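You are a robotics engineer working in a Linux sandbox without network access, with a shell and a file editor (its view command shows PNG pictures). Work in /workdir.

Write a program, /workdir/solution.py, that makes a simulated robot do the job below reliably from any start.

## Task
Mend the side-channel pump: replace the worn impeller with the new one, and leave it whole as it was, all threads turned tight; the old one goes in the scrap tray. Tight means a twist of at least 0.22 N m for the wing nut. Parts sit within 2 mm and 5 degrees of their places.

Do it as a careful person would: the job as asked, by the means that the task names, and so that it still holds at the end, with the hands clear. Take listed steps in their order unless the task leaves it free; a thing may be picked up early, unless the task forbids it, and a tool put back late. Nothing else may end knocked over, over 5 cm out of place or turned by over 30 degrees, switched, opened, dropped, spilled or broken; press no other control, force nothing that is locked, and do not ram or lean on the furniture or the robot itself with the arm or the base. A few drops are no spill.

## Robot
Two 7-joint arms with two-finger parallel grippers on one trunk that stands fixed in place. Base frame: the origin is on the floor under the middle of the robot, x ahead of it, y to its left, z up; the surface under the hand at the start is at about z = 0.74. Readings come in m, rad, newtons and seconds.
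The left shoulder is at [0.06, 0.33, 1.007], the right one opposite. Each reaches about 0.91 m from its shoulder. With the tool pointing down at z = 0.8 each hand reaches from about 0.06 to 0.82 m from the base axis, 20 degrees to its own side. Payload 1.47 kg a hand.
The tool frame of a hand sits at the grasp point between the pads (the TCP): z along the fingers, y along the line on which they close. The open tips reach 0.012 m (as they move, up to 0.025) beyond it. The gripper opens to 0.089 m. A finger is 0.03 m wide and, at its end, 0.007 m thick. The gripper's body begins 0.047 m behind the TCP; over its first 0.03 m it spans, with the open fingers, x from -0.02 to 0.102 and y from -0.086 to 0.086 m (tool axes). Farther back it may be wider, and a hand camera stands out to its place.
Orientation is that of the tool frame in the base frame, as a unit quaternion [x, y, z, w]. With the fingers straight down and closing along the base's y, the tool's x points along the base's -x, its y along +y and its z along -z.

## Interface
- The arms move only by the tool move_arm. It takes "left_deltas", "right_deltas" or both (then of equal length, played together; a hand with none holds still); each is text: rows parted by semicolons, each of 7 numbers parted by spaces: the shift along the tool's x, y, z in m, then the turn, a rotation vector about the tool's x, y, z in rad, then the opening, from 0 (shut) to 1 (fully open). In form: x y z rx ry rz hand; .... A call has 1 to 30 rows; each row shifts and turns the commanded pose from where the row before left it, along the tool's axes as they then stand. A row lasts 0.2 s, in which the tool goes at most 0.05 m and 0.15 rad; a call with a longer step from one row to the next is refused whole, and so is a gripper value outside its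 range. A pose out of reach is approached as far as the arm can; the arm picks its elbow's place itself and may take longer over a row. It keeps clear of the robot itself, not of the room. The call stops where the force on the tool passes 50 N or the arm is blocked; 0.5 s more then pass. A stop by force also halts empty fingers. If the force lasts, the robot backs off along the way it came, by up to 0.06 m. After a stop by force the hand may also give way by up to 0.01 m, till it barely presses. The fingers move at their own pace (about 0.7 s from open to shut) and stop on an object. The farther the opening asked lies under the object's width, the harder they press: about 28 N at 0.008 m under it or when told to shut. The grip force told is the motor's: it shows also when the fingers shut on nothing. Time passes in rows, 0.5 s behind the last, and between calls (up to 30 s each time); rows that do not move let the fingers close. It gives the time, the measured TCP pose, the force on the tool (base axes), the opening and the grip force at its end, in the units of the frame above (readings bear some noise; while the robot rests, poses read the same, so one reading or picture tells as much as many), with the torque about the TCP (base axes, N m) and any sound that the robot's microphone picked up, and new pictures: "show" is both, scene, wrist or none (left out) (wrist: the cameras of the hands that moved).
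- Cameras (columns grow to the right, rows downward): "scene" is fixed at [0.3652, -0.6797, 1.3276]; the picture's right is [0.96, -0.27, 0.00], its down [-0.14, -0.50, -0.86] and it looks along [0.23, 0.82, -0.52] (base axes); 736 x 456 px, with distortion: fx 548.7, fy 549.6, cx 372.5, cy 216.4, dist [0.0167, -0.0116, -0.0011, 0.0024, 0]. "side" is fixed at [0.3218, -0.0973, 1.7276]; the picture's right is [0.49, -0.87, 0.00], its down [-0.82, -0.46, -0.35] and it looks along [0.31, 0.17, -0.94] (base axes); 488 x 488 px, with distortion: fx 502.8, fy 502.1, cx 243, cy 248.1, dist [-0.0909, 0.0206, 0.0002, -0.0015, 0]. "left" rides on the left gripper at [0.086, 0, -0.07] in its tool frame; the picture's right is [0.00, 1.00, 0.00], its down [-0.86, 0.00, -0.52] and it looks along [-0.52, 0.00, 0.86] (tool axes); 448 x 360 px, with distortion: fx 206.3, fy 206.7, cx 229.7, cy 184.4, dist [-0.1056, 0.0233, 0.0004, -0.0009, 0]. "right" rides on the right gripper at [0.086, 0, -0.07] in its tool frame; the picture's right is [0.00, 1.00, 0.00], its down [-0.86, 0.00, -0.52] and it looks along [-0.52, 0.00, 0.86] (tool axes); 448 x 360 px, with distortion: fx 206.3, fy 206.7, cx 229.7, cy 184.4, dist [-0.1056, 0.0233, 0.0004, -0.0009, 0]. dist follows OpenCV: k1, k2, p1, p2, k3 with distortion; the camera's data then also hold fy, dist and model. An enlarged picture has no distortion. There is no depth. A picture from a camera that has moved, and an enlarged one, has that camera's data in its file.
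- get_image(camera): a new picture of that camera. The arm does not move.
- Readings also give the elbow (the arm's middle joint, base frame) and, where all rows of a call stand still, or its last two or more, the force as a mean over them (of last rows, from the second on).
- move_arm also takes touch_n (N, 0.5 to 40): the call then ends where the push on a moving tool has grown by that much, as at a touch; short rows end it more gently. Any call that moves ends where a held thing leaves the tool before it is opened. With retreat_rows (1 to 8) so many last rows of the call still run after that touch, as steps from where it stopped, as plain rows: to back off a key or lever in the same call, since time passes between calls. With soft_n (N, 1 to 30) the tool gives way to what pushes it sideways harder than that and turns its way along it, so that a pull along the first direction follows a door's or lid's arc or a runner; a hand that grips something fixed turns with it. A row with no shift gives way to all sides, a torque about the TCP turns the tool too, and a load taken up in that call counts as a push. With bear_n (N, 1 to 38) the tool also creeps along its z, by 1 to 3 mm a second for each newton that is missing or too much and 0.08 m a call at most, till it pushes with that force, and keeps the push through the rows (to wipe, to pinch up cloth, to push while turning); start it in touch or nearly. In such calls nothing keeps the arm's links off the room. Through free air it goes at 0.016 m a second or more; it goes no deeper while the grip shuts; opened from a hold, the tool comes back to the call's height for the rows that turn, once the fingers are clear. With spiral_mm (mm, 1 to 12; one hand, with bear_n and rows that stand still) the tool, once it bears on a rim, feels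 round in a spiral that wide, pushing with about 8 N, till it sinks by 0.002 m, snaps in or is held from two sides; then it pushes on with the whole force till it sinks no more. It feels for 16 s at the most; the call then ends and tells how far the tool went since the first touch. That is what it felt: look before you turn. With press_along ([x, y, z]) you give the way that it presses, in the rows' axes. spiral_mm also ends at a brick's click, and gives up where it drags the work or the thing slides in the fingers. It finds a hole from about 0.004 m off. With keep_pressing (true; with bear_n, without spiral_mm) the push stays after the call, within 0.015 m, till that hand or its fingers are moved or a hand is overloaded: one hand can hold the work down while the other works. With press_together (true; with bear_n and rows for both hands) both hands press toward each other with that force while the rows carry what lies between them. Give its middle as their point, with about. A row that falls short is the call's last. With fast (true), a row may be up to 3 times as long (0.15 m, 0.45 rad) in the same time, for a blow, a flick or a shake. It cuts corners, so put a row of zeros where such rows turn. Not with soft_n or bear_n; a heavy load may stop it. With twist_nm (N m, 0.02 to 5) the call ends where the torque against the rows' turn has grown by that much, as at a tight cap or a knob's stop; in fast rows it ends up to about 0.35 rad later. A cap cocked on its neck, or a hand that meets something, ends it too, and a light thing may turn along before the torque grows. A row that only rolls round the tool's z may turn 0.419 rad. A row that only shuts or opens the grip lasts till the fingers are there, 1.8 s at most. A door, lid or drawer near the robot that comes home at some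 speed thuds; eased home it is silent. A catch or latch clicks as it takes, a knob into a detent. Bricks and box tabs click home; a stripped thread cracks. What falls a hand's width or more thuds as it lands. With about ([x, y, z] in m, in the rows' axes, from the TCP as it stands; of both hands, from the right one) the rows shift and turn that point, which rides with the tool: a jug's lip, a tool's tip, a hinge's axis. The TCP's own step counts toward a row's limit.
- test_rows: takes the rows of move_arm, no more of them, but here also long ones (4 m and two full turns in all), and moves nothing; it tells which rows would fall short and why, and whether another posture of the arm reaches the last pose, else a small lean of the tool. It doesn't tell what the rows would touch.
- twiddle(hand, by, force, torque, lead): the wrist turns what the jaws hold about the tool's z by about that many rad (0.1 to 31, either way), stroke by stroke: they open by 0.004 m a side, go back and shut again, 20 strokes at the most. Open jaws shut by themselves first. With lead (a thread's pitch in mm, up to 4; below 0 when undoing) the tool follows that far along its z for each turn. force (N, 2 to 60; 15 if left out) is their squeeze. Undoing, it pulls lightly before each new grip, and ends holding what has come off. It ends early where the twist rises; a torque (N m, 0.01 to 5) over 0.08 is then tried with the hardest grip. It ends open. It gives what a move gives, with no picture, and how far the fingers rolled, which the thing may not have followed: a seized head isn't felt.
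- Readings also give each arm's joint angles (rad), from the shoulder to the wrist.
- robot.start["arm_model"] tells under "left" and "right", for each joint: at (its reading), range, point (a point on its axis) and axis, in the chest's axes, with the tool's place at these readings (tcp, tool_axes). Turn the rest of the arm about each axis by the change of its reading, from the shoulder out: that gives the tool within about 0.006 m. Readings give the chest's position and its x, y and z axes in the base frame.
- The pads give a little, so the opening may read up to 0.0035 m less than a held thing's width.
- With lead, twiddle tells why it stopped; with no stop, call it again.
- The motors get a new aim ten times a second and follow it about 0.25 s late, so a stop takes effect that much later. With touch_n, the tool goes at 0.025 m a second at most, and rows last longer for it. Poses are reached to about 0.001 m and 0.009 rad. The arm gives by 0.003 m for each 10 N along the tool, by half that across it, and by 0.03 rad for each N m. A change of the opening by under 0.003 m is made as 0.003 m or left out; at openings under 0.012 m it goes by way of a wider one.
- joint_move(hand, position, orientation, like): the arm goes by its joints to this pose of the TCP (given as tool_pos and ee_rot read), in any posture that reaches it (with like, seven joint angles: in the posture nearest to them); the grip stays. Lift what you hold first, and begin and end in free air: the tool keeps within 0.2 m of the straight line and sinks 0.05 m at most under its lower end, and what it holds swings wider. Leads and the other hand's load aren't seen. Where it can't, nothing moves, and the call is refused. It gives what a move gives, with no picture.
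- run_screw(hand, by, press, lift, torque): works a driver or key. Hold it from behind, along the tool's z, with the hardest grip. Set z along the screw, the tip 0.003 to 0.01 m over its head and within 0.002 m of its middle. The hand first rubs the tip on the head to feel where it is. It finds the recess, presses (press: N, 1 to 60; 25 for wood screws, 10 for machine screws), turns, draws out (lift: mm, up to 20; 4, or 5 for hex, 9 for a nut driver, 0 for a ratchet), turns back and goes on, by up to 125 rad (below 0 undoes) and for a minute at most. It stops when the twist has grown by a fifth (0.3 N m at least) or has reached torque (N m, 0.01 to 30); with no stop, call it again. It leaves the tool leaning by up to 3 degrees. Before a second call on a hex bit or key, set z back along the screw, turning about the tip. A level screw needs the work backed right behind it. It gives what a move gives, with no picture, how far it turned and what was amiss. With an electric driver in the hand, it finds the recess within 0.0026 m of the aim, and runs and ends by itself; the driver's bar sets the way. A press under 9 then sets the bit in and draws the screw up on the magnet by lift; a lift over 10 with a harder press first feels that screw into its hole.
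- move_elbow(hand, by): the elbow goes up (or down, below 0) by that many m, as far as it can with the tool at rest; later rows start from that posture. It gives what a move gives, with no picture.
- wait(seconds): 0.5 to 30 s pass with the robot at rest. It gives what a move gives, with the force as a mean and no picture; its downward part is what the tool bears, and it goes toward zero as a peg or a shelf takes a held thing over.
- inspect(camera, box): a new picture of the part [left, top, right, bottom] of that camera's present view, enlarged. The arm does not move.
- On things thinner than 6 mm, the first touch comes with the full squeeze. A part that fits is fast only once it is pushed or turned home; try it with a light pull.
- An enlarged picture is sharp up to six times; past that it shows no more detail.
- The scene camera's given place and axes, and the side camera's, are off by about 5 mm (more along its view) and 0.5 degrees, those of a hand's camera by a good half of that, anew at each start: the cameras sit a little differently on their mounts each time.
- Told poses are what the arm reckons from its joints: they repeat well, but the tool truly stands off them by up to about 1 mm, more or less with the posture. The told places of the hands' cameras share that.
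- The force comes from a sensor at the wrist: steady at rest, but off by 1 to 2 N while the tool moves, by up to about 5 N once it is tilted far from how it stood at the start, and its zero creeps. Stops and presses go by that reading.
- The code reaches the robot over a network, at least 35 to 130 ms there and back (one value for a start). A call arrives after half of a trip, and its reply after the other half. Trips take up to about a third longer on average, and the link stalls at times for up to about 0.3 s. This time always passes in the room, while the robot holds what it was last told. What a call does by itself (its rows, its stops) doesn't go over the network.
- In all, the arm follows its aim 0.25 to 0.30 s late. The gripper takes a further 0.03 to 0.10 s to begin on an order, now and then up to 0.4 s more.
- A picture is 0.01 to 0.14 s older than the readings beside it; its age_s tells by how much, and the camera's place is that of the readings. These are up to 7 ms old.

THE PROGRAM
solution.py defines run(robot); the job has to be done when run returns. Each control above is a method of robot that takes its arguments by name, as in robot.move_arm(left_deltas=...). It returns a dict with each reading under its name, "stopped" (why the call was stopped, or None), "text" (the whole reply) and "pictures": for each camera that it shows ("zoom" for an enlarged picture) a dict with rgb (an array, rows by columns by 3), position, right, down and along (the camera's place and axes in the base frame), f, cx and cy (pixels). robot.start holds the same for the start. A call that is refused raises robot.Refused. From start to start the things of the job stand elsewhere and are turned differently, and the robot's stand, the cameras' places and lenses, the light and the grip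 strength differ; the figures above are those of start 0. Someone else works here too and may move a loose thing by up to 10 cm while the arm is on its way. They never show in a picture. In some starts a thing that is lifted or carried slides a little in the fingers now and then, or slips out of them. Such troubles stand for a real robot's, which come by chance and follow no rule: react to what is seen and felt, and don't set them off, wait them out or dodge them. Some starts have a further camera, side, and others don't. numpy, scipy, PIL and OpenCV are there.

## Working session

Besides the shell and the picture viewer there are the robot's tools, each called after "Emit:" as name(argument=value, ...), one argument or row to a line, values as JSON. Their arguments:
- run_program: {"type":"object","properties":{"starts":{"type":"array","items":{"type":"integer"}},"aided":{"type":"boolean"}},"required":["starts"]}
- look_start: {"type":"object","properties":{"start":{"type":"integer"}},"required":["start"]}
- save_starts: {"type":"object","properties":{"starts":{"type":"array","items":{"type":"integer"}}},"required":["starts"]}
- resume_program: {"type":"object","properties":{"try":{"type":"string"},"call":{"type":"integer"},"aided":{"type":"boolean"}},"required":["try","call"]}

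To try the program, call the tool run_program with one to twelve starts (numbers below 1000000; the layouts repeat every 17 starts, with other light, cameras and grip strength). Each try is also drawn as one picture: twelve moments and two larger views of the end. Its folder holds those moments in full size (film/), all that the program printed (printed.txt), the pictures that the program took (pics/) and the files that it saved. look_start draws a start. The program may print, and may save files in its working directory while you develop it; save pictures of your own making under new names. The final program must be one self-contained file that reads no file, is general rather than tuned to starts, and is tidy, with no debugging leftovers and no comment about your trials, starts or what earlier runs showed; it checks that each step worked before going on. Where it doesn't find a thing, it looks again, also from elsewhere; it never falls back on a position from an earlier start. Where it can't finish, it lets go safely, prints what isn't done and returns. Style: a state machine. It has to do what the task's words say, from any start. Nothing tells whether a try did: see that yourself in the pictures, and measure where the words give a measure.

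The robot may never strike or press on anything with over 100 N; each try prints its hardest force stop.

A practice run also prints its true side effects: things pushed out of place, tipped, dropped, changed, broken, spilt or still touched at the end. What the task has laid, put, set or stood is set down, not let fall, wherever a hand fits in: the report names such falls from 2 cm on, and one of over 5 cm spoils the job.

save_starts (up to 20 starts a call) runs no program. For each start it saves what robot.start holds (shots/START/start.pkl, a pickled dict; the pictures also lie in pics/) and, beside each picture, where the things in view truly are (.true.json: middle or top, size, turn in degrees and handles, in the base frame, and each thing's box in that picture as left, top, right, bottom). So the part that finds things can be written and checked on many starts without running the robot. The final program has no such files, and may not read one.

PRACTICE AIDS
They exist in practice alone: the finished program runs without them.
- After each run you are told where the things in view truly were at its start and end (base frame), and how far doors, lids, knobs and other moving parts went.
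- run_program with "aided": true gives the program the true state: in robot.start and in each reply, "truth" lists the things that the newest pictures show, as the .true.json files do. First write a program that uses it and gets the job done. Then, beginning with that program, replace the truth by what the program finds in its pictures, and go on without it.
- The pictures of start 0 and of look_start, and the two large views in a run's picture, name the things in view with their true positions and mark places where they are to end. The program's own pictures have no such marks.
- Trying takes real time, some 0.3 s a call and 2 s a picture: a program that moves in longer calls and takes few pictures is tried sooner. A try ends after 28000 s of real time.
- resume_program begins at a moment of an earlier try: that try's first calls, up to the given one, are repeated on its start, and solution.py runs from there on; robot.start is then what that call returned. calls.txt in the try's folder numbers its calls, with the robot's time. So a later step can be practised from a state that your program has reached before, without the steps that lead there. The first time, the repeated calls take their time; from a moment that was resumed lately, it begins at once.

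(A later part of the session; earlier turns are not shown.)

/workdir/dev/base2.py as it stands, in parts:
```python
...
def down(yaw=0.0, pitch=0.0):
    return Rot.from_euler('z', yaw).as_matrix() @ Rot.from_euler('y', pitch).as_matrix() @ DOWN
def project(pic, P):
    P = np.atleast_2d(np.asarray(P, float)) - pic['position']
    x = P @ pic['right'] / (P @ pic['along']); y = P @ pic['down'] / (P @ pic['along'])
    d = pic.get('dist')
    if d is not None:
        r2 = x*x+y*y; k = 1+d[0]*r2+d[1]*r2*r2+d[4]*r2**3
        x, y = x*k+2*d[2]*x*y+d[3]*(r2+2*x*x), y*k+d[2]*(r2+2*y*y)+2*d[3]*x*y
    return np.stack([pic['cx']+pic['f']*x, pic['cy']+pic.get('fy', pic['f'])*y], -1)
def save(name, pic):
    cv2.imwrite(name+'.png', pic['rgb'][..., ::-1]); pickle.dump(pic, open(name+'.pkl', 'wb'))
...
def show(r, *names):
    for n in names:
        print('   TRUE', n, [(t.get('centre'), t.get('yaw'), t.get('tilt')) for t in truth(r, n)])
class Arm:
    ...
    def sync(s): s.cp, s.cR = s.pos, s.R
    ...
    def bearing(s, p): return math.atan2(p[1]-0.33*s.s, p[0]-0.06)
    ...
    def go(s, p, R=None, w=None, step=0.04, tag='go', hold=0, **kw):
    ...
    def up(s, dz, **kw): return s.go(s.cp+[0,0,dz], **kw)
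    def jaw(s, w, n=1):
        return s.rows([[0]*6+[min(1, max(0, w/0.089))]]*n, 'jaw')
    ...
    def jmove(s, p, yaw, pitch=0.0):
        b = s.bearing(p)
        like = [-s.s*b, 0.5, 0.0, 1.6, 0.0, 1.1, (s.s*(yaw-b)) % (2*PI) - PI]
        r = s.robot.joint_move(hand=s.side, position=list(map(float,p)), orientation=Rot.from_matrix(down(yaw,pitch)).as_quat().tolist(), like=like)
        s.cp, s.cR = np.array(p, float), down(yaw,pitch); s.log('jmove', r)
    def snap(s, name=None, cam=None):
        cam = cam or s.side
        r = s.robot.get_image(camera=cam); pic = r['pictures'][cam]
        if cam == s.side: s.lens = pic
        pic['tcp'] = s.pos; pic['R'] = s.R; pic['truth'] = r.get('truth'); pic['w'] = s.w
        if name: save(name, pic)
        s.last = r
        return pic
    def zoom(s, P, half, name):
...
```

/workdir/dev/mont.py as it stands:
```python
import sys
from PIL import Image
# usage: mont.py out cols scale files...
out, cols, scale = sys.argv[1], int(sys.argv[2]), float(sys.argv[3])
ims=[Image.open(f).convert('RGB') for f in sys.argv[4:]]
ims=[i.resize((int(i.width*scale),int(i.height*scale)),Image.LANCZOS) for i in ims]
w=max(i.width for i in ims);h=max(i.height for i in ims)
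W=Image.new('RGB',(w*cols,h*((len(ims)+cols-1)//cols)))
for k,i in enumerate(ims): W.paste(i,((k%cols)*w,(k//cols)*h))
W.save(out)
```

Emit:
run_program(
  starts=[0],
  aided=true,
)

```text
start 0: the program ran to its end; ended at 277 s after 170 calls; force stops 0; side effects: none; picture: runs/006_start0/film.png
truly, at the start (base frame, m): new impeller middle [0.596, -0.044, 0.754], turned -140.0 degrees; port plate middle [0.62, 0.15, 0.793], turned -90.0 degrees; pump cover middle [0.62, 0.15, 0.808], turned -90.0 degrees; wing nut middle [0.62, 0.212, 0.818], turned -90.0 degrees; wing nut middle [0.62, 0.088, 0.818], turned -90.0 degrees; worn impeller middle [0.62, 0.15, 0.784], turned -90.0 degrees; scrap tray top [0.64, -0.2, 0.744], turned 90.0 degrees; scrap tray middle [0.64, -0.2, 0.757], turned -90.0 degrees
truly, at the end (base frame, m): new impeller middle [0.596, -0.044, 0.754], turned -140.0 degrees; port plate middle [0.62, 0.15, 0.793], turned -90.0 degrees; pump cover middle [0.456, 0.168, 0.769], turned -97.0 degrees; wing nut middle [0.429, 0.203, 0.747], turned -171.0 degrees; wing nut middle [0.47, 0.029, 0.75], turned 90.0 degrees; worn impeller middle [0.62, 0.15, 0.784], turned -90.0 degrees; scrap tray top [0.64, -0.2, 0.744], turned 90.0 degrees; leaflet middle [0.865, 0.191, 0.873], turned -88.0 degrees; scrap tray middle [0.64, -0.2, 0.757], turned -90.0 degrees
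t=-0.2,0.1 F=[-0.2  0.1  0.7] T=[-0.02 -0.03  0.01] w=60.1 g=0.0 j7=-2.545 
[jaw] t=249.3 p=[620.  150.1 840. ] e=[ 0.   0.1 -0. ] yaw=15.1 tilt=0.2,0.1 F=[-0.12  0.58  0.69] T=[ 0.1   0.03 -0.01] w=36.1 g=27.9 j7=-2.541 
[go] t=251.0 p=[619.6 150.4 849. ] e=[-0.4  0.4 -1. ] yaw=15.1 tilt=0.2,0.0 F=[-0.15  0.41 -2.09] T=[ 0.   -0.02  0.  ] w=36.1 g=27.7 j7=-2.545 
[go] t=253.0 p=[620.  150.4 889.8] e=[ 0.   0.4 -0.2] yaw=14.9 tilt=-0.1,0.1 F=[-0.3  -0.07 -1.82] T=[ 0.01 -0.03  0.01] w=36.1 g=27.9 j7=-2.546 
   TRUE pump cover [([0.62, 0.15, 0.858], -90.0, 0)]
[go] t=254.8 p=[459.6 169.2 890.2] e=[-0.4 -0.8  0.2] yaw=14.9 tilt=-0.1,0.1 F=[ 0.  -0.2 -1.9] T=[ 0.02 -0.01  0.  ] w=36.1 g=28.1 j7=-2.501 
[go] t=256.0 p=[461.6 169.1 803. ] e=[ 1.6 -0.9  3. ] yaw=15.1 tilt=0.1,0.1 F=[ 1.5 -0.9  3.9] T=[0.08 0.01 0.  ] w=36.1 g=27.6 j7=-2.47 
[go] t=257.0 p=[460.5 169.1 802.9] e=[ 0.5 -0.9 22.9] yaw=15.1 tilt=-0.3,0.2 F=[ 0.2 -0.3 -1. ] T=[ 0.03 -0.03  0.01] w=36.1 g=28.1 j7=-2.473 ["stopped in row 2 (left hand): the force on the tool changed by as much as was asked; the commanded pose now lies on the row's line, as far along as the tool got"]
[jaw] t=258.0 p=[459.9 169.4 803.3] e=[-0.6  0.3  0.4] yaw=15.1 tilt=0.1,0.0 F=[-0.2  -0.1   0.21] T=[ 0.01 -0.03  0.  ] w=59.6 g=0.1 j7=-2.471 
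[go] t=259.1 p=[459.1 169.8 863.4] e=[-1.4  0.7  0.5] yaw=15.1 tilt=0.1,0.0 F=[ 0.1 -0.1  1. ] T=[0.01 0.02 0.  ] w=59.6 g=0.2 j7=-2.494 
   TRUE pump cover [([0.456, 0.168, 0.769], -97.0, 14)]
[go] t=260.1 p=[459.  170.4 902.9] e=[-1.5  1.3  0. ] yaw=15.1 tilt=0.0,0.0 F=[-0.5  0.1  0.1] T=[-0.01 -0.06  0.  ] w=59.6 g=0.1 j7=-2.505 
[jaw] t=261.3 p=[459.1 170.  903.2] e=[-1.4  0.9  0.3] yaw=15.1 tilt=0.1,0.0 F=[-0.2  -0.07  0.57] T=[ 0.01 -0.01  0.01] w=88.4 g=0.1 j7=-2.505 
[jmove] t=263.0 p=[620.3 149.4 870.2] e=[ 0.3 -0.6  0.2] yaw=12.1 tilt=0.1,0.0 F=[-0.1 -0.1  1.1] T=[ 0.02 -0.02  0.  ] w=88.4 g=0.1 j7=-2.578 
[jmove] t=265.6 p=[620.3 150.3 870. ] e=[0.3 0.3 0. ] yaw=102.3 tilt=0.2,0.0 F=[-0.4  0.   0.5] T=[ 0.   -0.06  0.01] w=88.4 g=0.0 j7=-1.033 
[jmove] t=268.1 p=[620.2 150.1 869.9] e=[ 0.2  0.1 -0.1] yaw=-167.8 tilt=0.1,-0.1 F=[-0.3  0.1  0.6] T=[-0.02 -0.04  0.01] w=88.4 g=0.0 j7=0.504 
[jmove] t=270.7 p=[620.  150.  869.9] e=[ 0.   0.  -0.1] yaw=-77.9 tilt=0.2,0.0 F=[-0.3  0.1  0.7] T=[-0.01 -0.04  0.01] w=88.4 g=0.0 j7=2.072 
[jmove] t=276.8 p=[619.8 150.6 870. ] e=[-0.2  0.6  0. ] yaw=15.1 tilt=-0.1,0.2 F=[-0.3  0.   0.5] T=[ 0.01 -0.04  0.01] w=88.4 g=0.1 j7=-2.548
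```

```bash
cd /workdir/runs/006_start0; grep -v jmove printed.txt | head -30 | cut -c1-260; python3 ../../dev/mont.py ../../tmp/m.png 4 0.8 heldnut87.png heldnut88.png parknut8*.png heldnut21*.png parknut21*.png 2>/dev/null || python3 ../../dev/mont.py ../../tmp/m.png 4 0.8 heldnut*.png parknut*.png cover_grip.png cover_held.png cover_park.png plate_870_30.png; tail -3 calls.txt
```

```text
[jaw] t=20.7 p=[620.   87.8 890. ] e=[ 0.  -0.2  0. ] yaw=90.1 tilt=-0.1,0.2 F=[-0.21  0.22  0.07] T=[-0.02 -0.03  0.  ] w=49.9 g=0.1 j7=-1.141 
[go] t=21.9 p=[620.   87.6 846.2] e=[ 0.  -0.4  0.7] yaw=90.1 tilt=-0.1,0.2 F=[0.  0.1 0.4] T=[-0.03 -0.01  0.  ] w=49.9 g=0.1 j7=-1.138 
[go] t=112.2 p=[619.7  88.3 859. ] e=[-0.3  0.3  2.4] yaw=-90.0 tilt=0.0,0.2 F=[-0.14  0.1   0.03] T=[-0.02 -0.02  0.01] w=4.0 g=26.2 j7=1.819 
[go] t=113.2 p=[620.   88.2 889.1] e=[0.  0.2 2.5] yaw=-90.0 tilt=0.1,0.1 F=[0.3 0.1 0.2] T=[-0.01  0.05 -0.01] w=4.0 g=26.0 j7=1.831 
[go] t=114.8 p=[469.3  30.2 882.6] e=[-0.7  0.2  2.6] yaw=-89.9 tilt=0.1,0.1 F=[-0.1  0.2 -0.3] T=[-0.03 -0.01  0.01] w=3.3 g=25.2 j7=2.126 
[go] t=116.0 p=[469.9  30.5 786.6] e=[-0.1  0.5  1.6] yaw=-90.0 tilt=0.0,0.2 F=[-0.1  0.3  0. ] T=[-0.04 -0.01  0.  ] w=3.3 g=25.2 j7=2.054 
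[go] t=117.5 p=[470.1  30.1 781.9] e=[ 0.1  0.1 11.9] yaw=-90.0 tilt=0.1,0.1 F=[0.  0.1 0.1] T=[-0.03 -0.01  0.  ] w=3.3 g=25.0 j7=2.049 ["stopped in row 5 (left hand): the force on the tool changed by as much as was asked; the commanded pose now lies on the r
[jaw] t=118.8 p=[470.1  30.1 782. ] e=[0.  0.  0.1] yaw=-90.0 tilt=0.1,0.1 F=[-0.05  0.18  0.14] T=[-0.02 -0.01  0.  ] w=49.5 g=0.0 j7=2.049 
[go] t=119.8 p=[469.9  30.3 842.2] e=[-0.2  0.2  0.3] yaw=-90.0 tilt=0.1,0.1 F=[0.2 0.4 0. ] T=[-0.05  0.03  0.  ] w=49.5 g=0.0 j7=2.098 
   TRUE wing nut [([0.62, 0.212, 0.818], -90.0, 0), ([0.47, 0.029, 0.75], 90.0, 0)]
[go] t=120.8 p=[470.2  30.2 881.9] e=[ 0.1  0.1 -0. ] yaw=-90.0 tilt=0.1,0.1 F=[0.2 0.1 0.4] T=[-0.01  0.04  0.01] w=49.5 g=0.0 j7=2.126 
[jaw] t=126.3 p=[620.2 211.8 889.9] e=[ 0.2 -0.2 -0.1] yaw=90.2 tilt=-0.0,0.2 F=[-0.09  0.14  0.05] T=[-0.04 -0.02  0.01] w=49.5 g=0.1 j7=-1.353 
[go] t=127.5 p=[620.2 211.5 845.4] e=[ 0.2 -0.5 -0.1] yaw=90.2 tilt=-0.1,0.1 F=[0.5 0.2 0.4] T=[-0.03  0.07  0.  ] w=49.5 g=0.1 j7=-1.349 
[go] t=216.5 p=[619.9 211.7 859. ] e=[-0.1 -0.3  2.4] yaw=-90.2 tilt=0.0,0.2 F=[-0.12  0.22  0.16] T=[-0.04  0.    0.  ] w=4.0 g=26.1 j7=1.609 
[go] t=217.3 p=[619.7 211.5 888.6] e=[-0.3 -0.5  2. ] yaw=-90.2 tilt=-0.2,0.3 F=[-0.4  0.2  0.3] T=[-0.04 -0.05  0.  ] w=4.0 g=25.9 j7=1.625 
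[go] t=218.7 p=[499.3 120.8 885.3] e=[119.3  90.8   5.3] yaw=-89.9 tilt=0.2,0.3 F=[-0.2  0.2  0.7] T=[-0.03 -0.02  0.02] w=0.0 g=21.7 j7=1.957 ['stopped in row 5 (left hand): the held thing left the tool; the commanded pose is now the measured one']
[go] t=220.3 p=[379.7  30.7 785.3] e=[-0.3  0.7  0.3] yaw=-90.0 tilt=0.2,0.3 F=[-0.2  0.   0.4] T=[ 0.02 -0.02  0.01] w=0.0 g=22.3 j7=2.246 
[go] t=222.5 p=[380.2  30.4 769.9] e=[ 0.2  0.4 -0.1] yaw=-90.0 tilt=0.0,0.3 F=[-0.3  0.1  0.5] T=[ 0.   -0.03  0.  ] w=0.0 g=22.4 j7=2.225 
[jaw] t=223.7 p=[379.9  30.4 769.7] e=[-0.1  0.4 -0.3] yaw=-90.0 tilt=0.0,0.3 F=[-0.17  0.03  0.52] T=[-0.01 -0.03  0.  ] w=49.9 g=0.1 j7=2.225 
[go] t=224.7 p=[379.7  30.6 830.3] e=[-0.3  0.6  0.3] yaw=-90.0 tilt=0.1,0.2 F=[-0.2  0.4  0.6] T=[-0.06 -0.02 -0.01] w=49.9 g=0.0 j7=2.288 
   TRUE wing nut [([0.432, 0.202, 0.747], -169.0, 119), ([0.47, 0.029, 0.75], 90.0, 0)]
[go] t=225.8 p=[379.6  30.3 870.2] e=[-0.4  0.3  0.2] yaw=-90.0 tilt=0.1,0.2 F=[-0.2  0.1  0.4] T=[-0.02 -0.04 -0.01] w=49.9 g=0.0 j7=2.318 
[jaw] t=246.9 p=[619.6 150.  879.3] e=[-0.4  0.  -0.7] yaw=14.8 tilt=-0.1,0.1 F=[-0.1   0.04  0.4 ] T=[0.01 0.02 0.  ] w=60.1 g=0.2 j7=-2.55 
[go] t=248.2 p=[620.2 149.5 839.8] e=[ 0.2 -0.5 -0.2] yaw=14.8 tilt=-0.2,0.1 F=[-0.2  0.1  0.7] T=[-0.02 -0.03  0.01] w=60.1 g=0.0 j7=-2.545 
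[jaw] t=249.3 p=[620.  150.1 840. ] e=[ 0.   0.1 -0. ] yaw=15.1 tilt=0.2,0.1 F=[-0.12  0.58  0.69] T=[ 0.1   0.03 -0.01] w=36.1 g=27.9 j7=-2.541 
[go] t=251.0 p=[619.6 150.4 849. ] e=[-0.4  0.4 -1. ] yaw=15.1 tilt=0.2,0.0 F=[-0.15  0.41 -2.09] T=[ 0.   -0.02  0.  ] w=36.1 g=27.7 j7=-2.545 
[go] t=253.0 p=[620.  150.4 889.8] e=[ 0.   0.4 -0.2] yaw=14.9 tilt=-0.1,0.1 F=[-0.3  -0.07 -1.82] T=[ 0.01 -0.03  0.01] w=36.1 g=27.9 j7=-2.546 
   TRUE pump cover [([0.62, 0.15, 0.858], -90.0, 0)]
[go] t=254.8 p=[459.6 169.2 890.2] e=[-0.4 -0.8  0.2] yaw=14.9 tilt=-0.1,0.1 F=[ 0.  -0.2 -1.9] T=[ 0.02 -0.01  0.  ] w=36.1 g=28.1 j7=-2.501 
[go] t=256.0 p=[461.6 169.1 803. ] e=[ 1.6 -0.9  3. ] yaw=15.1 tilt=0.1,0.1 F=[ 1.5 -0.9  3.9] T=[0.08 0.01 0.  ] w=36.1 g=27.6 j7=-2.47 
168 270.7 s joint_move
169 270.8 s inspect
170 276.8 s joint_move
```

View /workdir/tmp/m.png

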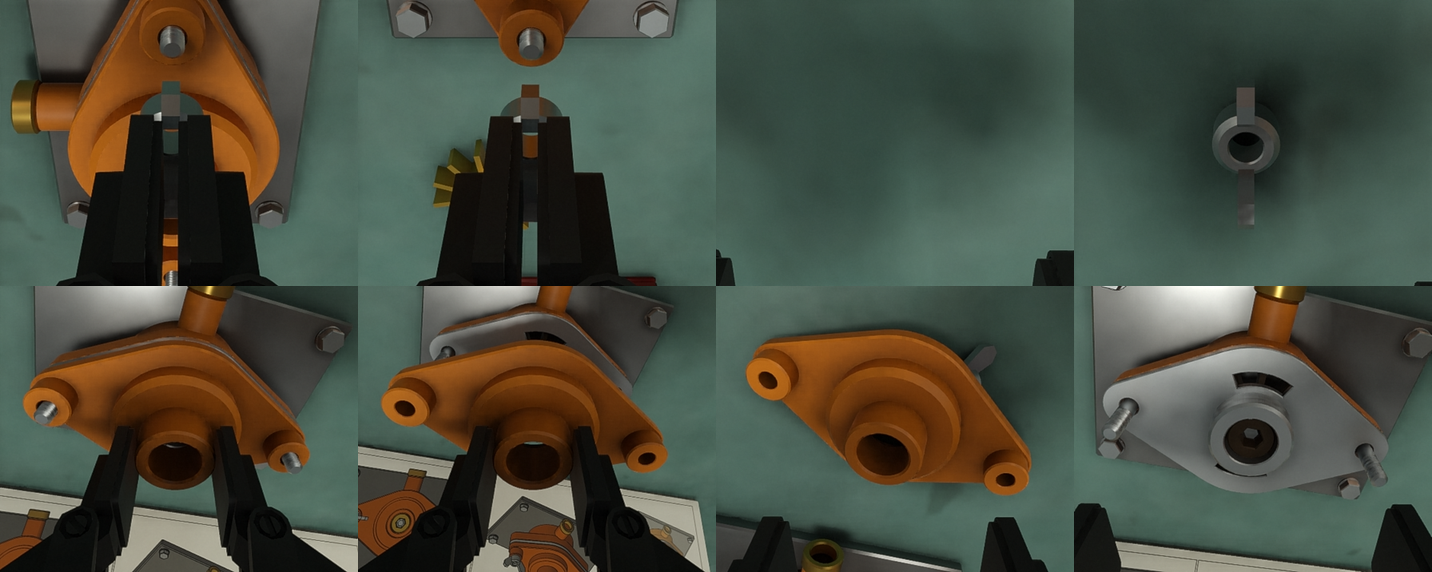

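```bash
cd /workdir; cat dev/base2.py > solution.py; cat >> solution.py <<'EOF'

def orbit(L, P, name, half, zs, yaws=(30,120,210,300)):
    b = L.bearing(P); L.verbose=False
    for z in zs:
        for y in yaws:
            L.jmove([P[0],P[1],z], b+D(y)); L.zoom(P, half, f'{name}_{int(z*1000)}_{y}')
    L.jmove([P[0],P[1],max(zs)], D(15)); L.verbose=True
def side(L, P, name, half, dist=0.09, yaw=15, pitch=-50):
    # low view: the camera looks at P from a flat angle
    L.verbose=False
    R = down(D(yaw), D(pitch)); p = np.array(P) - R[:,2]*dist + [0,0,0.04]
    p0 = L.cp.copy(); R0 = L.cR.copy()
    L.go([p0[0],p0[1],0.93]); L.go([p[0],p[1],0.93], R); L.go(p, R, touch_n=5); L.zoom(P, half, name); L.go([p[0],p[1],0.93]); L.go([p0[0],p0[1],0.93], R0); L.verbose=True
def run(robot):
    L = Arm(robot, 'left'); L.snap()
    P = np.array([0.62, 0.15, 0.80])
    L.jmove([0.62,0.15,0.87], D(15))
    side(L, P, 'plate_side', 0.07, pitch=-35)
    L.jaw(0.06); L.go([0.62,0.15,0.83]);  L.go([0.62,0.15,0.815], step=0.01, touch_n=4); L.jaw(0); L.zoom(P, 0.07, 'plate_grip')
    L.up(0.01, step=0.005, hold=2); L.up(0.04, step=0.01, hold=2); L.zoom(L.pos-[0,0,0.03], 0.07, 'plate_held'); show(L.last, 'port plate')
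    L.go([0.5,0.33,0.87], down(D(25))); L.go([0.5,0.33,0.785]); L.go([0.5,0.33,0.76], step=0.002, touch_n=3); L.jaw(0.06); L.up(0.06)
    L.zoom([0.5,0.33,0.75], 0.07, 'plate_park'); show(L.last, 'port plate'); L.up(0.04)
    L.jaw(0.089)
    orbit(L, P-[0,0,0.015], 'worn', 0.06, [0.87])
    L.jaw(0.045); L.go([0.62,0.15,0.83]); L.go([0.62,0.15,0.8105], step=0.01, touch_n=4); L.jaw(0); L.zoom(P-[0,0,0.015], 0.045, 'worn_grip')
    L.up(0.01, step=0.005, hold=2); L.up(0.04, step=0.01, hold=2); L.zoom(L.pos-[0,0,0.03], 0.045, 'worn_held'); show(L.last, 'worn impeller')
    L.go([0.38,0.3,0.87], down(D(25))); L.go([0.38,0.3,0.79]); L.go([0.38,0.3,0.77], step=0.002, touch_n=3); L.jaw(0.06); L.up(0.06)
    L.zoom([0.38,0.3,0.755], 0.045, 'worn_park'); show(L.last, 'worn impeller'); L.up(0.04)
    L.jaw(0.089)
    orbit(L, P-[0,0,0.015], 'empty', 0.06, [0.86])
    L.zoom([0.62,0.15,0.785], 0.02, 'shaft')
    side(L, P-[0,0,0.015], 'empty_side', 0.07, pitch=-35)
    orbit(L, np.array([0.47,0.029,0.75]), 'nut', 0.025, [0.82], yaws=(30,75,120))
    R = Arm(robot, 'right'); R.r = L.r; R.sync(); R.snap()
    L.go([0.45,0.33,0.95], down(D(25)))
    R.jmove([0.596,-0.044,0.9], D(-10)); 
    for y in (30,120,210,300):
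        R.jmove([0.596,-0.044,0.84], R.bearing([0.596,-0.044])-D(y)); R.zoom([0.596,-0.044,0.755], 0.04, f'new_{y}')
    R.jmove([0.596,-0.044,0.9], D(-10))
    R.go([0.62,-0.2,0.88]); R.snap('tray'); 
EOF
```

```text
(no output)
```

Emit:
resume_program(
  try="runs/006_start0",
  call=170,
  aided=true,
)

```text
start 0: the program ran to its end; ended at 389 s after 86 calls; force stops 0; side effects: none; picture: runs/007_start0/film.png
truly, at the start (base frame, m): new impeller middle [0.596, -0.044, 0.754], turned -140.0 degrees; port plate middle [0.62, 0.15, 0.793], turned -90.0 degrees; pump cover middle [0.62, 0.15, 0.808], turned -90.0 degrees; wing nut middle [0.62, 0.212, 0.818], turned -90.0 degrees; wing nut middle [0.62, 0.088, 0.818], turned -90.0 degrees; worn impeller middle [0.62, 0.15, 0.784], turned -90.0 degrees; scrap tray top [0.64, -0.2, 0.744], turned 90.0 degrees; scrap tray middle [0.64, -0.2, 0.757], turned -90.0 degrees
truly, at the end (base frame, m): new impeller middle [0.596, -0.044, 0.754], turned -140.0 degrees; port plate middle [0.5, 0.33, 0.749], turned -80.0 degrees; pump cover middle [0.456, 0.168, 0.769], turned -97.0 degrees; wing nut middle [0.429, 0.203, 0.747], turned -171.0 degrees; wing nut middle [0.47, 0.029, 0.75], turned 90.0 degrees; worn impeller middle [0.381, 0.3, 0.754], turned -80.0 degrees; scrap tray top [0.64, -0.2, 0.744], turned 90.0 degrees; scrap tray middle [0.64, -0.2, 0.757], turned -90.0 degrees; leaflet middle [0.865, 0.191, 0.873], turned -88.0 degrees
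 tilt=0.0,0.0 F=[-0.51  0.02 -1.47] T=[ 0.   -0.06  0.02] w=23.1 g=27.8 j7=-2.555 
   TRUE worn impeller [([0.62, 0.149, 0.834], -90.0, 0)]
[go] t=329.2 p=[379.5 299.6 869.9] e=[-0.5 -0.4 -0.1] yaw=24.8 tilt=0.0,0.0 F=[ 0.  -0.1 -1.7] T=[0.02 0.01 0.  ] w=23.1 g=27.3 j7=-2.595 
[go] t=330.2 p=[380.  299.9 790.5] e=[-0.  -0.1  0.5] yaw=24.7 tilt=0.0,0.0 F=[ 0.1 -0.2 -1.3] T=[0.03 0.01 0.01] w=23.1 g=27.7 j7=-2.604 
[go] t=332.1 p=[380.  300.  781.1] e=[-0.   0.  11.1] yaw=24.7 tilt=0.0,0.0 F=[-0.4  0.  -1.6] T=[ 0.01 -0.04  0.02] w=23.1 g=27.5 j7=-2.606 ["stopped in row 7 (left hand): the force on the tool changed by as much as was asked; the commanded pose now lies on the row's line, as far along as the tool got"]
[jaw] t=333.3 p=[380.  300.  781.1] e=[0. 0. 0.] yaw=24.7 tilt=0.0,0.0 F=[-0.26 -0.01  0.2 ] T=[ 0.01 -0.04  0.01] w=59.6 g=0.0 j7=-2.606 
[go] t=334.3 p=[379.5 299.8 841.4] e=[-0.5 -0.2  0.3] yaw=24.7 tilt=0.2,0.0 F=[-0.4 -0.2  0.4] T=[ 0.03 -0.03  0.01] w=60.1 g=0.0 j7=-2.594 
   TRUE worn impeller [([0.381, 0.3, 0.754], -80.0, 0)]
[go] t=335.4 p=[380.1 299.4 881.5] e=[ 0.1 -0.6  0.4] yaw=24.7 tilt=0.1,-0.1 F=[-0.2 -0.1  0.4] T=[ 0.01 -0.02  0.01] w=60.1 g=0.0 j7=-2.59 
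[jaw] t=336.4 p=[380.2 299.4 881.5] e=[ 0.2 -0.6  0.4] yaw=25.0 tilt=0.0,-0.1 F=[-0.27 -0.1   0.5 ] T=[ 0.02 -0.04  0.  ] w=88.9 g=0.1 j7=-2.587 
[go] t=370.5 p=[449.9 330.4 950.2] e=[-0.1  0.4  0.2] yaw=25.0 tilt=-0.1,-0.1 F=[-0.3 -0.3  0.6] T=[ 0.05 -0.03  0.01] w=88.9 g=0.1 j7=-2.749 
[jmove] t=372.4 p=[595.7 -43.4 899.4] e=[-0.3  0.6 -0.6] yaw=-10.0 tilt=-0.1,-0.3 F=[ 0.   0.6 -0.7] T=[-0.08  0.    0.  ] w=88.9 g=0.1 j7=-2.454 
[jmove] t=373.3 p=[595.7 -43.8 840.1] e=[-0.3  0.2  0.1] yaw=-1.8 tilt=-0.2,0.0 F=[-0.1  1.3  0.1] T=[-0.19 -0.03  0.  ] w=88.9 g=0.1 j7=-2.588 
[jmove] t=375.8 p=[596.1 -44.2 839.6] e=[ 0.1 -0.2 -0.4] yaw=-91.9 tilt=-0.2,0.0 F=[-0.7  0.9  0.1] T=[-0.13 -0.11  0.  ] w=88.9 g=0.0 j7=-1.121 
[jmove] t=378.5 p=[596.3 -44.3 839.7] e=[ 0.3 -0.3 -0.3] yaw=177.8 tilt=0.0,0.1 F=[-0.1  1.  -0.5] T=[-0.16 -0.01 -0.01] w=88.9 g=0.1 j7=0.48 
[jmove] t=381.1 p=[595.9 -43.8 840.1] e=[-0.1  0.2  0.1] yaw=88.1 tilt=0.1,0.1 F=[0.3 0.6 0.4] T=[-0.09  0.05  0.  ] w=88.9 g=0.0 j7=2.04 
[jmove] t=387.0 p=[596.1 -44.1 900.1] e=[ 0.1 -0.1  0.1] yaw=-10.2 tilt=0.1,0.1 F=[-0.1  0.8 -0.1] T=[-0.11 -0.02 -0.01] w=88.9 g=0.0 j7=-2.445 
[go] t=389.2 p=[ 619.8 -199.   879.8] e=[-0.2  1.  -0.2] yaw=-10.0 tilt=0.0,0.0 F=[-0.7  0.8 -0.4] T=[-0.13 -0.1  -0.01] w=88.9 g=0.0 j7=-2.737
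```

```bash
cd /workdir/runs/007_start0; head -18 printed.txt | cut -c1-170; python3 ../../dev/mont.py ../../tmp/m.png 4 0.9 plate_side.png plate_grip.png plate_park.png worn_870_30.png worn_grip.png worn_park.png empty_860_30.png empty_side.png shaft.png nut_820_30.png nut_820_120.png tray.png; ls *.png | tr '\n' ' '
```

```text
[jmove] t=277.7 p=[619.9 150.4 870. ] e=[-0.1  0.4  0. ] yaw=15.1 tilt=-0.1,0.2 F=[-0.3  0.1  0.5] T=[-0.01 -0.04  0.01] w=88.4 g=0.1 j7=-2.548 
[jaw] t=285.1 p=[620.1 149.6 930.1] e=[ 0.1 -0.4  0.1] yaw=14.9 tilt=-0.0,0.1 F=[-0.45  0.    0.55] T=[ 0.01 -0.07  0.  ] w=59.6 g=0.0 j7=-2.552 
[go] t=286.4 p=[620.4 149.9 830.7] e=[ 0.4 -0.1  0.7] yaw=14.9 tilt=-0.0,0.1 F=[-0.5  0.   0.2] T=[ 0.   -0.07  0.02] w=59.6 g=0.1 j7=-2.539 
[go] t=287.6 p=[620.1 149.9 815. ] e=[ 0.1 -0.1  0. ] yaw=14.9 tilt=-0.0,0.2 F=[-0.4  0.   0.6] T=[ 0.   -0.05  0.01] w=59.6 g=0.0 j7=-2.538 
[jaw] t=289.2 p=[620.  150.2 815.2] e=[0.  0.2 0.2] yaw=14.9 tilt=-0.0,0.2 F=[-0.29  0.01  0.86] T=[-0.17 -0.03 -0.01] w=42.0 g=28.0 j7=-2.538 
[go] t=290.9 p=[620.  150.1 824.9] e=[ 0.   0.1 -0.1] yaw=14.9 tilt=-0.0,0.2 F=[-0.27  0.07 -3.18] T=[ 0.01 -0.04  0.01] w=42.0 g=27.6 j7=-2.553 
[go] t=292.9 p=[619.7 149.8 864.9] e=[-0.3 -0.2 -0.1] yaw=14.9 tilt=-0.0,0.2 F=[-0.3   0.05 -2.95] T=[-0.01 -0.01  0.  ] w=42.0 g=28.1 j7=-2.552 
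   TRUE port plate [([0.62, 0.149, 0.843], -90.0, 0)]
[go] t=294.7 p=[499.4 330.3 869.6] e=[-0.6  0.3 -0.4] yaw=25.0 tilt=-0.2,0.1 F=[-0.2 -0.3 -3. ] T=[ 0.04 -0.05  0.01] w=42.0 g=27.8 j7=-2.71 
[go] t=296.1 p=[499.9 330.3 784.6] e=[-0.1  0.3 -0.4] yaw=25.1 tilt=-0.1,-0.0 F=[-0.4 -0.4 -3.2] T=[ 0.04 -0.03  0.01] w=42.0 g=27.8 j7=-2.724 
[go] t=298.5 p=[500.  330.4 771.6] e=[ 0.   0.4 11.6] yaw=25.0 tilt=-0.1,0.1 F=[ 0.   0.1 -2.6] T=[ 0.02 -0.03  0.  ] w=42.0 g=28.1 j7=-2.726 ["stopped in row 9 (left han
[jaw] t=299.6 p=[500.1 330.4 771.8] e=[0.1 0.  0.2] yaw=25.0 tilt=-0.1,0.1 F=[-0.32 -0.01 -0.21] T=[ 0.   -0.04  0.02] w=60.5 g=0.1 j7=-2.726 
[go] t=300.6 p=[499.6 330.  831.9] e=[-0.4 -0.4  0.3] yaw=25.0 tilt=-0.1,0.1 F=[-0.5 -0.1  0.4] T=[ 0.01 -0.05  0.  ] w=60.5 g=0.1 j7=-2.712 
   TRUE port plate [([0.5, 0.33, 0.749], -80.0, 0)]
[go] t=301.8 p=[499.8 330.1 871.7] e=[-0.2 -0.3  0.1] yaw=25.0 tilt=-0.1,0.1 F=[-0.8  0.1  0.3] T=[ 0.   -0.11  0.  ] w=60.5 g=0.0 j7=-2.709 
[jaw] t=303.0 p=[499.8 330.1 871.6] e=[-0.2 -0.3  0. ] yaw=25.0 tilt=-0.1,0.1 F=[-0.43 -0.13  0.39] T=[ 0.04 -0.07  0.  ] w=88.9 g=0.1 j7=-2.709 
[jaw] t=319.5 p=[620.3 150.1 869.9] e=[ 0.3  0.1 -0.1] yaw=15.1 tilt=0.0,0.0 F=[-0.42 -0.1   0.47] T=[ 0.01 -0.04  0.  ] w=44.9 g=0.1 j7=-2.548 
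[go] t=320.5 p=[620.4 149.8 830.4] e=[ 0.4 -0.2  0.4] yaw=15.1 tilt=0.0,-0.1 F=[-0.2  0.3  1. ] T=[-0.06 -0.03  0.  ] w=44.9 g=0.1 j7=-2.543 
empty_860_120.png empty_860_210.png empty_860_30.png empty_860_300.png empty_side.png film.png new_120.png new_210.png new_30.png new_300.png nut_820_120.png nut_820_30.png nut_820_75.png plate_grip.png plate_held.png plate_park.png plate_side.png shaft.png tray.png worn_870_120.png worn_870_210.png worn_870_30.png worn_870_300.png worn_grip.png worn_held.png worn_park.png 
```

View /workdir/tmp/m.png

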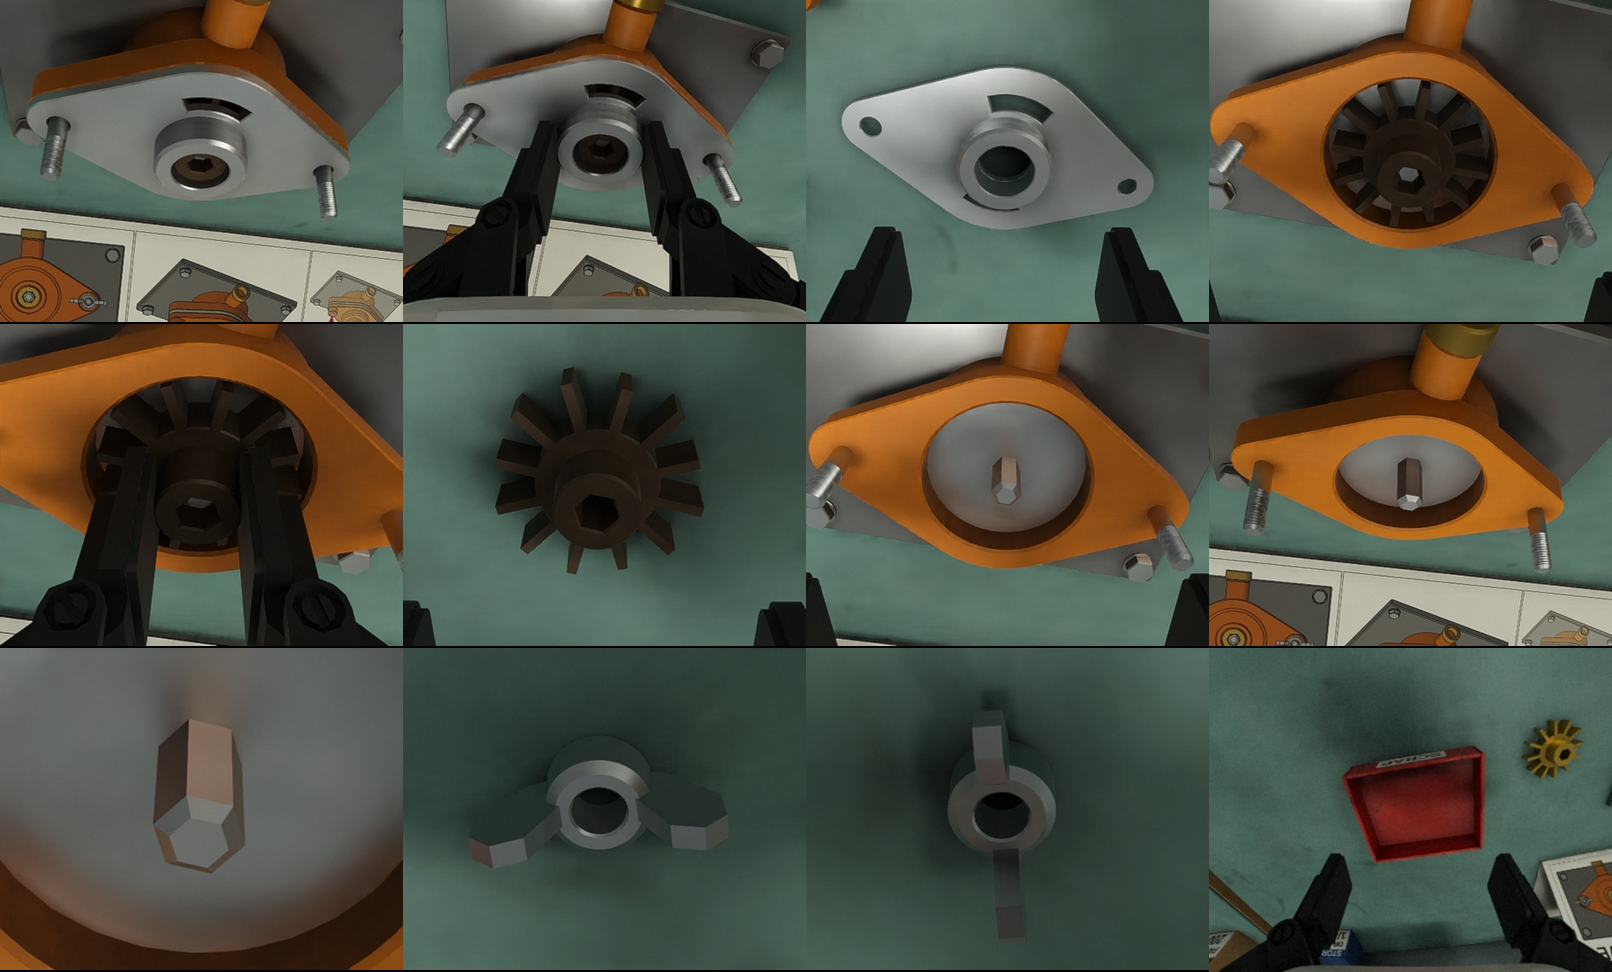

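```bash
cd /workdir
cat > dev/meas.py <<'EOF'
import pickle, glob, sys, math, numpy as np, cv2
from scipy.spatial.transform import Rotation as Rot
from scipy.optimize import least_squares
from scipy.ndimage import map_coordinates, gaussian_filter
sys.path.insert(0,'/workdir/dev')
from base2 import project
def load(pat): return [pickle.load(open(f,'rb')) for f in sorted(glob.glob('/workdir/runs/'+pat+'.pkl'))]
def cam(p, c):
    A = np.stack([p['right'],p['down'],p['along']],1); q = dict(p)
    B = A @ Rot.from_rotvec(c[3:]).as_matrix()
    q['position'] = p['position'] + A@c[:3]; q['right'],q['down'],q['along'] = B.T
    return q
def circ(c, r, z, n=72, a0=0, a1=2*np.pi):
    a = np.linspace(a0,a1,n,endpoint=False)
    return np.stack([c[0]+r*np.cos(a), c[1]+r*np.sin(a), np.full(n,z)],1), np.stack([-np.sin(a),np.cos(a),0*a],1)
def search(p, P, T, k):
    if 'g' not in p: p['g'] = [gaussian_filter(np.sqrt(p['rgb'][...,i].astype(float)+4),0.7) for i in range(3)]
    u = project(p,P); t = project(p,P+T*1e-4)-u; t/=np.linalg.norm(t,axis=1)[:,None]; n = t[:,::-1]*[1,-1]
    s = np.arange(-k-.5,k+.51,0.25); X = u[:,None]+n[:,None]*s[None,:,None]
    v = np.stack([map_coordinates(g,[X[...,1],X[...,0]],order=1,mode='nearest') for g in p['g']],-1)
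    g = np.linalg.norm(v[:,4:]-v[:,:-4],axis=2); ss = s[2:-2]
    j = (g*np.exp(-(ss/k)**2)).argmax(1); st = g[np.arange(len(j)),j]
    ok = (st>0.25)&(abs(ss[j])<k-0.3)
    return u+n*ss[j][:,None], n, ok
def fit(views, curve, x0, ks=(6,4,3,2,2), sig=0.5):
    x = np.array(x0,float)
    for k in ks:
        obs=[]
        for i,p in enumerate(views):
            q,P,T = curve(x,p); q['g']=p.setdefault('g',[gaussian_filter(np.sqrt(p['rgb'][...,i].astype(float)+4),0.7) for i in range(3)])
            obs.append(search(q,P,T,k))
        def res(x):
            out=[]
            for p,(m,n,ok) in zip(views,obs):
                q,P,T = curve(x,p); out.append(((project(q,P)-m)*n).sum(1)[ok])
            return np.concatenate(out)
        r = least_squares(res,x,loss='cauchy',f_scale=sig*k/2,x_scale=1e-3); x=r.x
    return x, np.median(abs(r.fun)), (abs(r.fun)<0.7).sum()/sum(len(o[2]) for o in obs)
def over(p, curves, s=2):
    im = cv2.resize(p['rgb'][...,::-1],None,fx=s,fy=s,interpolation=cv2.INTER_CUBIC)
    for P in curves:
        for u in project(p,P): cv2.circle(im,(int(round((u[0]+.5)*s-.5)),int(round((u[1]+.5)*s-.5))),1,(255,0,255),-1)
    return im
def outline(c, z, R=0.0425, r=0.012, d=0.062):
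    a = math.asin((R-r)/d); Ps=[];Ts=[]
    for sg in (1,-1):
        for P,T in (circ((0,0),R,z,14,-a,a), circ((0,d),r,z,14,a,np.pi-a)):
            Ps.append(P*[sg,sg,1]);Ts.append(T*sg)
        for sx in (1,-1):
            A=np.array([sx*R*np.cos(a),sg*R*np.sin(a),z]);B=np.array([sx*r*np.cos(a),sg*(d+r*np.sin(a)),z])
            Ps.append(np.linspace(A,B,20));Ts.append(np.tile((B-A)/np.linalg.norm(B-A),(20,1)))
    return np.concatenate(Ps)+[c[0],c[1],0], np.concatenate(Ts)
def cat(*cs): return np.concatenate([c[0] for c in cs]), np.concatenate([c[1] for c in cs])
C=(0.62,0.15)
EOF
cat > tmp/t1.py <<'EOF'
import sys; sys.path.insert(0,'/workdir/dev')
from meas import *
V = load('007_start0/empty_860*')+load('007_start0/worn_870*')+load('007_start0/empty_side')
def curve(x,p):
    c=(x[6],x[7]); return (cam(p,x[:6]),*cat(outline(c,0.784,x[9],x[10]),circ(c,x[8],0.784)))
x,m,fr = fit(V,curve,[0,0,0,0,0,0,.62,.15,.034,.0425,.012],ks=(14,10,8,6,4,3,2,2))
print((x*1000).round(2),m,fr); np.save('/workdir/tmp/cal0.npy',x[:8])
ims=[over(curve(x,p)[0],[curve(x,p)[1]],1) for p in (V[0],V[5],V[8])]
cv2.imwrite('/workdir/tmp/m.png',np.hstack(ims))
EOF
python3 tmp/t1.py
```

```text
[ 1.9400e+00 -1.9000e-01  2.0400e+00  2.0000e-02  7.9000e-01 -1.0400e+00
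  6.1875e+02  1.5128e+02  3.2160e+01  4.2180e+01  1.2070e+01] 0.27355781559722286 0.750534188034188
```

View /workdir/tmp/m.png

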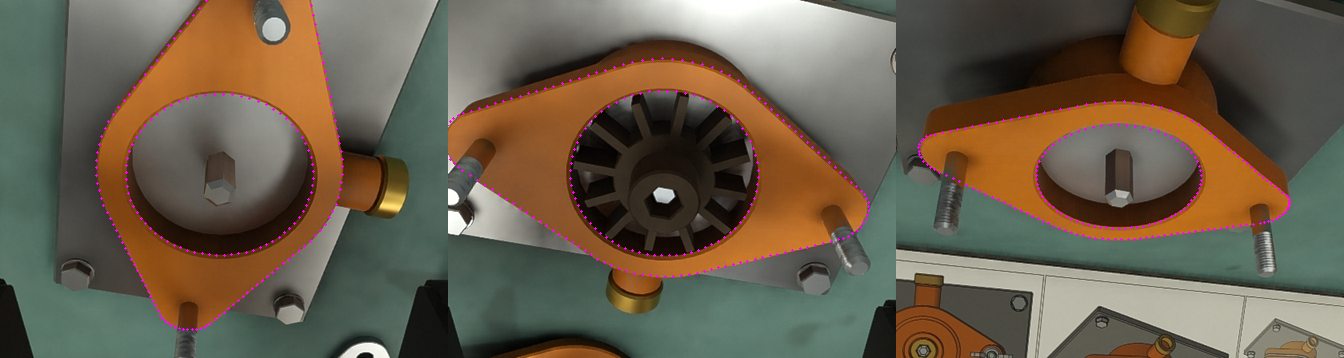

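```bash
cd /workdir; cat > tmp/t2.py <<'EOF'
import sys; sys.path.insert(0,'/workdir/dev')
from meas import *
from scipy.ndimage import maximum_filter
x=np.load('/workdir/tmp/cal0.npy'); c=x[6:8]
def vote(V, cs, rs, zs, name, cal=x[:6], top=10):
    S=np.zeros((len(zs),len(rs))); a=np.linspace(0,2*np.pi,48,endpoint=False); W=0
    for p in V:
        q=cam(p,cal); g=[gaussian_filter(np.sqrt(p['rgb'][...,i].astype(float)+4),0.6) for i in range(3)]
        for cc in cs:
            Z,R,A=np.meshgrid(zs,rs,a,indexing='ij')
            P=np.stack([cc[0]+R*np.cos(A),cc[1]+R*np.sin(A),Z],-1).reshape(-1,3); T=np.stack([-np.sin(A),np.cos(A),0*A],-1).reshape(-1,3)
            u=project(q,P); t=project(q,P+T*1e-4)-u; t/=np.linalg.norm(t,axis=1)[:,None]; n=t[:,::-1]*[1,-1]*0.6
            d=np.sqrt(sum((map_coordinates(k,(u+n).T[::-1],order=1,mode='nearest')-map_coordinates(k,(u-n).T[::-1],order=1,mode='nearest'))**2 for k in g))
            S+=np.sqrt(d).reshape(Z.shape).mean(2); W+=1
    S/=W
    pk=np.argwhere((S==maximum_filter(S,5))); pk=sorted(pk,key=lambda k:-S[tuple(k)])[:top]
    print(name,' '.join(f'(r{rs[j]*1e3:.1f},z{zs[i]*1e3-740:.1f}:{S[i,j]:.2f})' for i,j in pk))
    return S
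ar=lambda a,b,s=0.2: np.arange(a,b,s)/1000
ears=[c+[0,.062],c-[0,.062]]
V=load('006_start0/cover_880*'); vote(V,[c],ar(8,36),ar(789,832,.4),'cover c'); vote(V,ears,ar(1.5,13),ar(789,822,.4),'cover ear')
V=load('006_start0/plate_870*')+load('007_start0/plate_side'); vote(V,[c],ar(8,34),ar(783,806,.4),'plate c'); vote(V,ears,ar(1.5,13),ar(783,822,.4),'plate ear')
V=load('007_start0/empty_860*')+load('007_start0/empty_side'); vote(V,[c],ar(25,44),ar(765,790,.4),'pocket'); vote(V,[c],ar(2,8),ar(765,800,.4),'shaft')
V=load('007_start0/worn_870*'); vote(V,[c],ar(4,22),ar(775,802,.4),'worn')
V=load('006_start0/pump_890*'); vote(V,ears,ar(1.5,13),ar(800,825,.4),'nut on')
V=load('007_start0/nut_820*')
def curve(y,p): return (cam(p,x[:6]),*cat(circ(y[:2],y[2],y[3])))
y,m,fr=fit(V,curve,[.469,.030,.0045,.751],ks=(20,12,8,5,3,2)); print(y*1e3,m,fr)
vote(V,[y[:2]],ar(2,10,.1),ar(738,758,.2),'nut')
ims=[over(cam(p,x[:6]),[curve(y,p)[1]],1) for p in V]
cv2.imwrite('/workdir/tmp/m.png',np.hstack(ims))
EOF
python3 tmp/t2.py
```

```text
cover c (r11.6,z86.2:1.62) (r12.4,z87.4:1.35) (r32.2,z66.6:0.93) (r17.6,z86.2:0.89) (r14.0,z90.6:0.88) (r8.6,z69.8:0.83) (r15.2,z81.4:0.82) (r8.0,z79.4:0.81) (r32.6,z59.4:0.80) (r14.2,z82.6:0.78)
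cover ear (r3.7,z67.0:1.15) (r4.1,z73.4:1.08) (r3.9,z75.8:1.02) (r11.1,z66.6:1.01) (r11.7,z57.8:0.86) (r1.7,z75.8:0.80) (r2.9,z81.8:0.79) (r2.1,z59.0:0.78) (r7.1,z61.8:0.77) (r2.3,z57.4:0.76)
plate c (r12.6,z61.8:2.17) (r11.0,z58.6:1.30) (r20.6,z61.4:1.12) (r19.2,z62.6:1.06) (r10.2,z65.8:0.93) (r16.2,z56.6:0.86) (r20.6,z50.2:0.83) (r30.2,z49.0:0.82) (r23.4,z48.6:0.80) (r22.6,z47.4:0.79)
plate ear (r3.5,z47.8:1.11) (r1.9,z44.6:0.91) (r2.9,z57.0:0.88) (r2.9,z53.4:0.81) (r3.1,z59.0:0.81) (r2.9,z69.4:0.79) (r3.1,z62.6:0.78) (r2.9,z63.8:0.78) (r2.9,z75.0:0.77) (r5.1,z58.6:0.77)
pocket (r32.4,z43.4:1.55) (r32.0,z31.4:1.15) (r33.0,z45.4:1.09) (r30.0,z34.6:0.95) (r42.2,z43.8:0.71) (r36.4,z25.0:0.69) (r35.4,z26.2:0.68) (r27.4,z37.8:0.68) (r27.2,z49.8:0.67) (r36.4,z37.8:0.64)
shaft (r3.4,z52.6:1.32) (r5.2,z50.6:1.20) (r5.6,z32.2:0.94) (r5.8,z38.2:0.80) (r2.0,z45.0:0.73) (r5.6,z43.4:0.70) (r2.2,z25.0:0.59) (r7.0,z59.4:0.58) (r2.0,z39.0:0.56) (r2.0,z48.2:0.54)
worn (r5.4,z58.2:1.16) (r4.0,z51.8:1.10) (r4.0,z55.4:0.95) (r11.8,z58.2:0.84) (r6.4,z47.8:0.82) (r11.0,z59.0:0.80) (r5.8,z48.6:0.80) (r17.6,z44.2:0.78) (r11.8,z60.6:0.71) (r21.0,z61.4:0.71)
nut on (r3.3,z78.0:1.46) (r1.9,z80.0:1.31) (r2.7,z75.2:1.29) (r4.1,z73.6:1.21) (r1.5,z76.4:1.21) (r3.3,z82.0:1.19) (r5.3,z75.6:1.18) (r6.7,z73.6:1.12) (r5.5,z71.6:1.07) (r1.7,z84.4:1.03)
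[468.64375779  29.89357409   4.18865736 750.53973139] 0.41706011483993066 0.6481481481481481
nut (r4.2,z10.6:1.46) (r8.3,z9.4:0.89) (r2.0,z6.4:0.79) (r5.5,z13.4:0.75) (r3.2,z8.8:0.74) (r6.7,z11.2:0.70) (r6.8,z6.4:0.70) (r2.8,z13.0:0.68) (r4.2,z1.8:0.64) (r5.4,z8.6:0.63)
```

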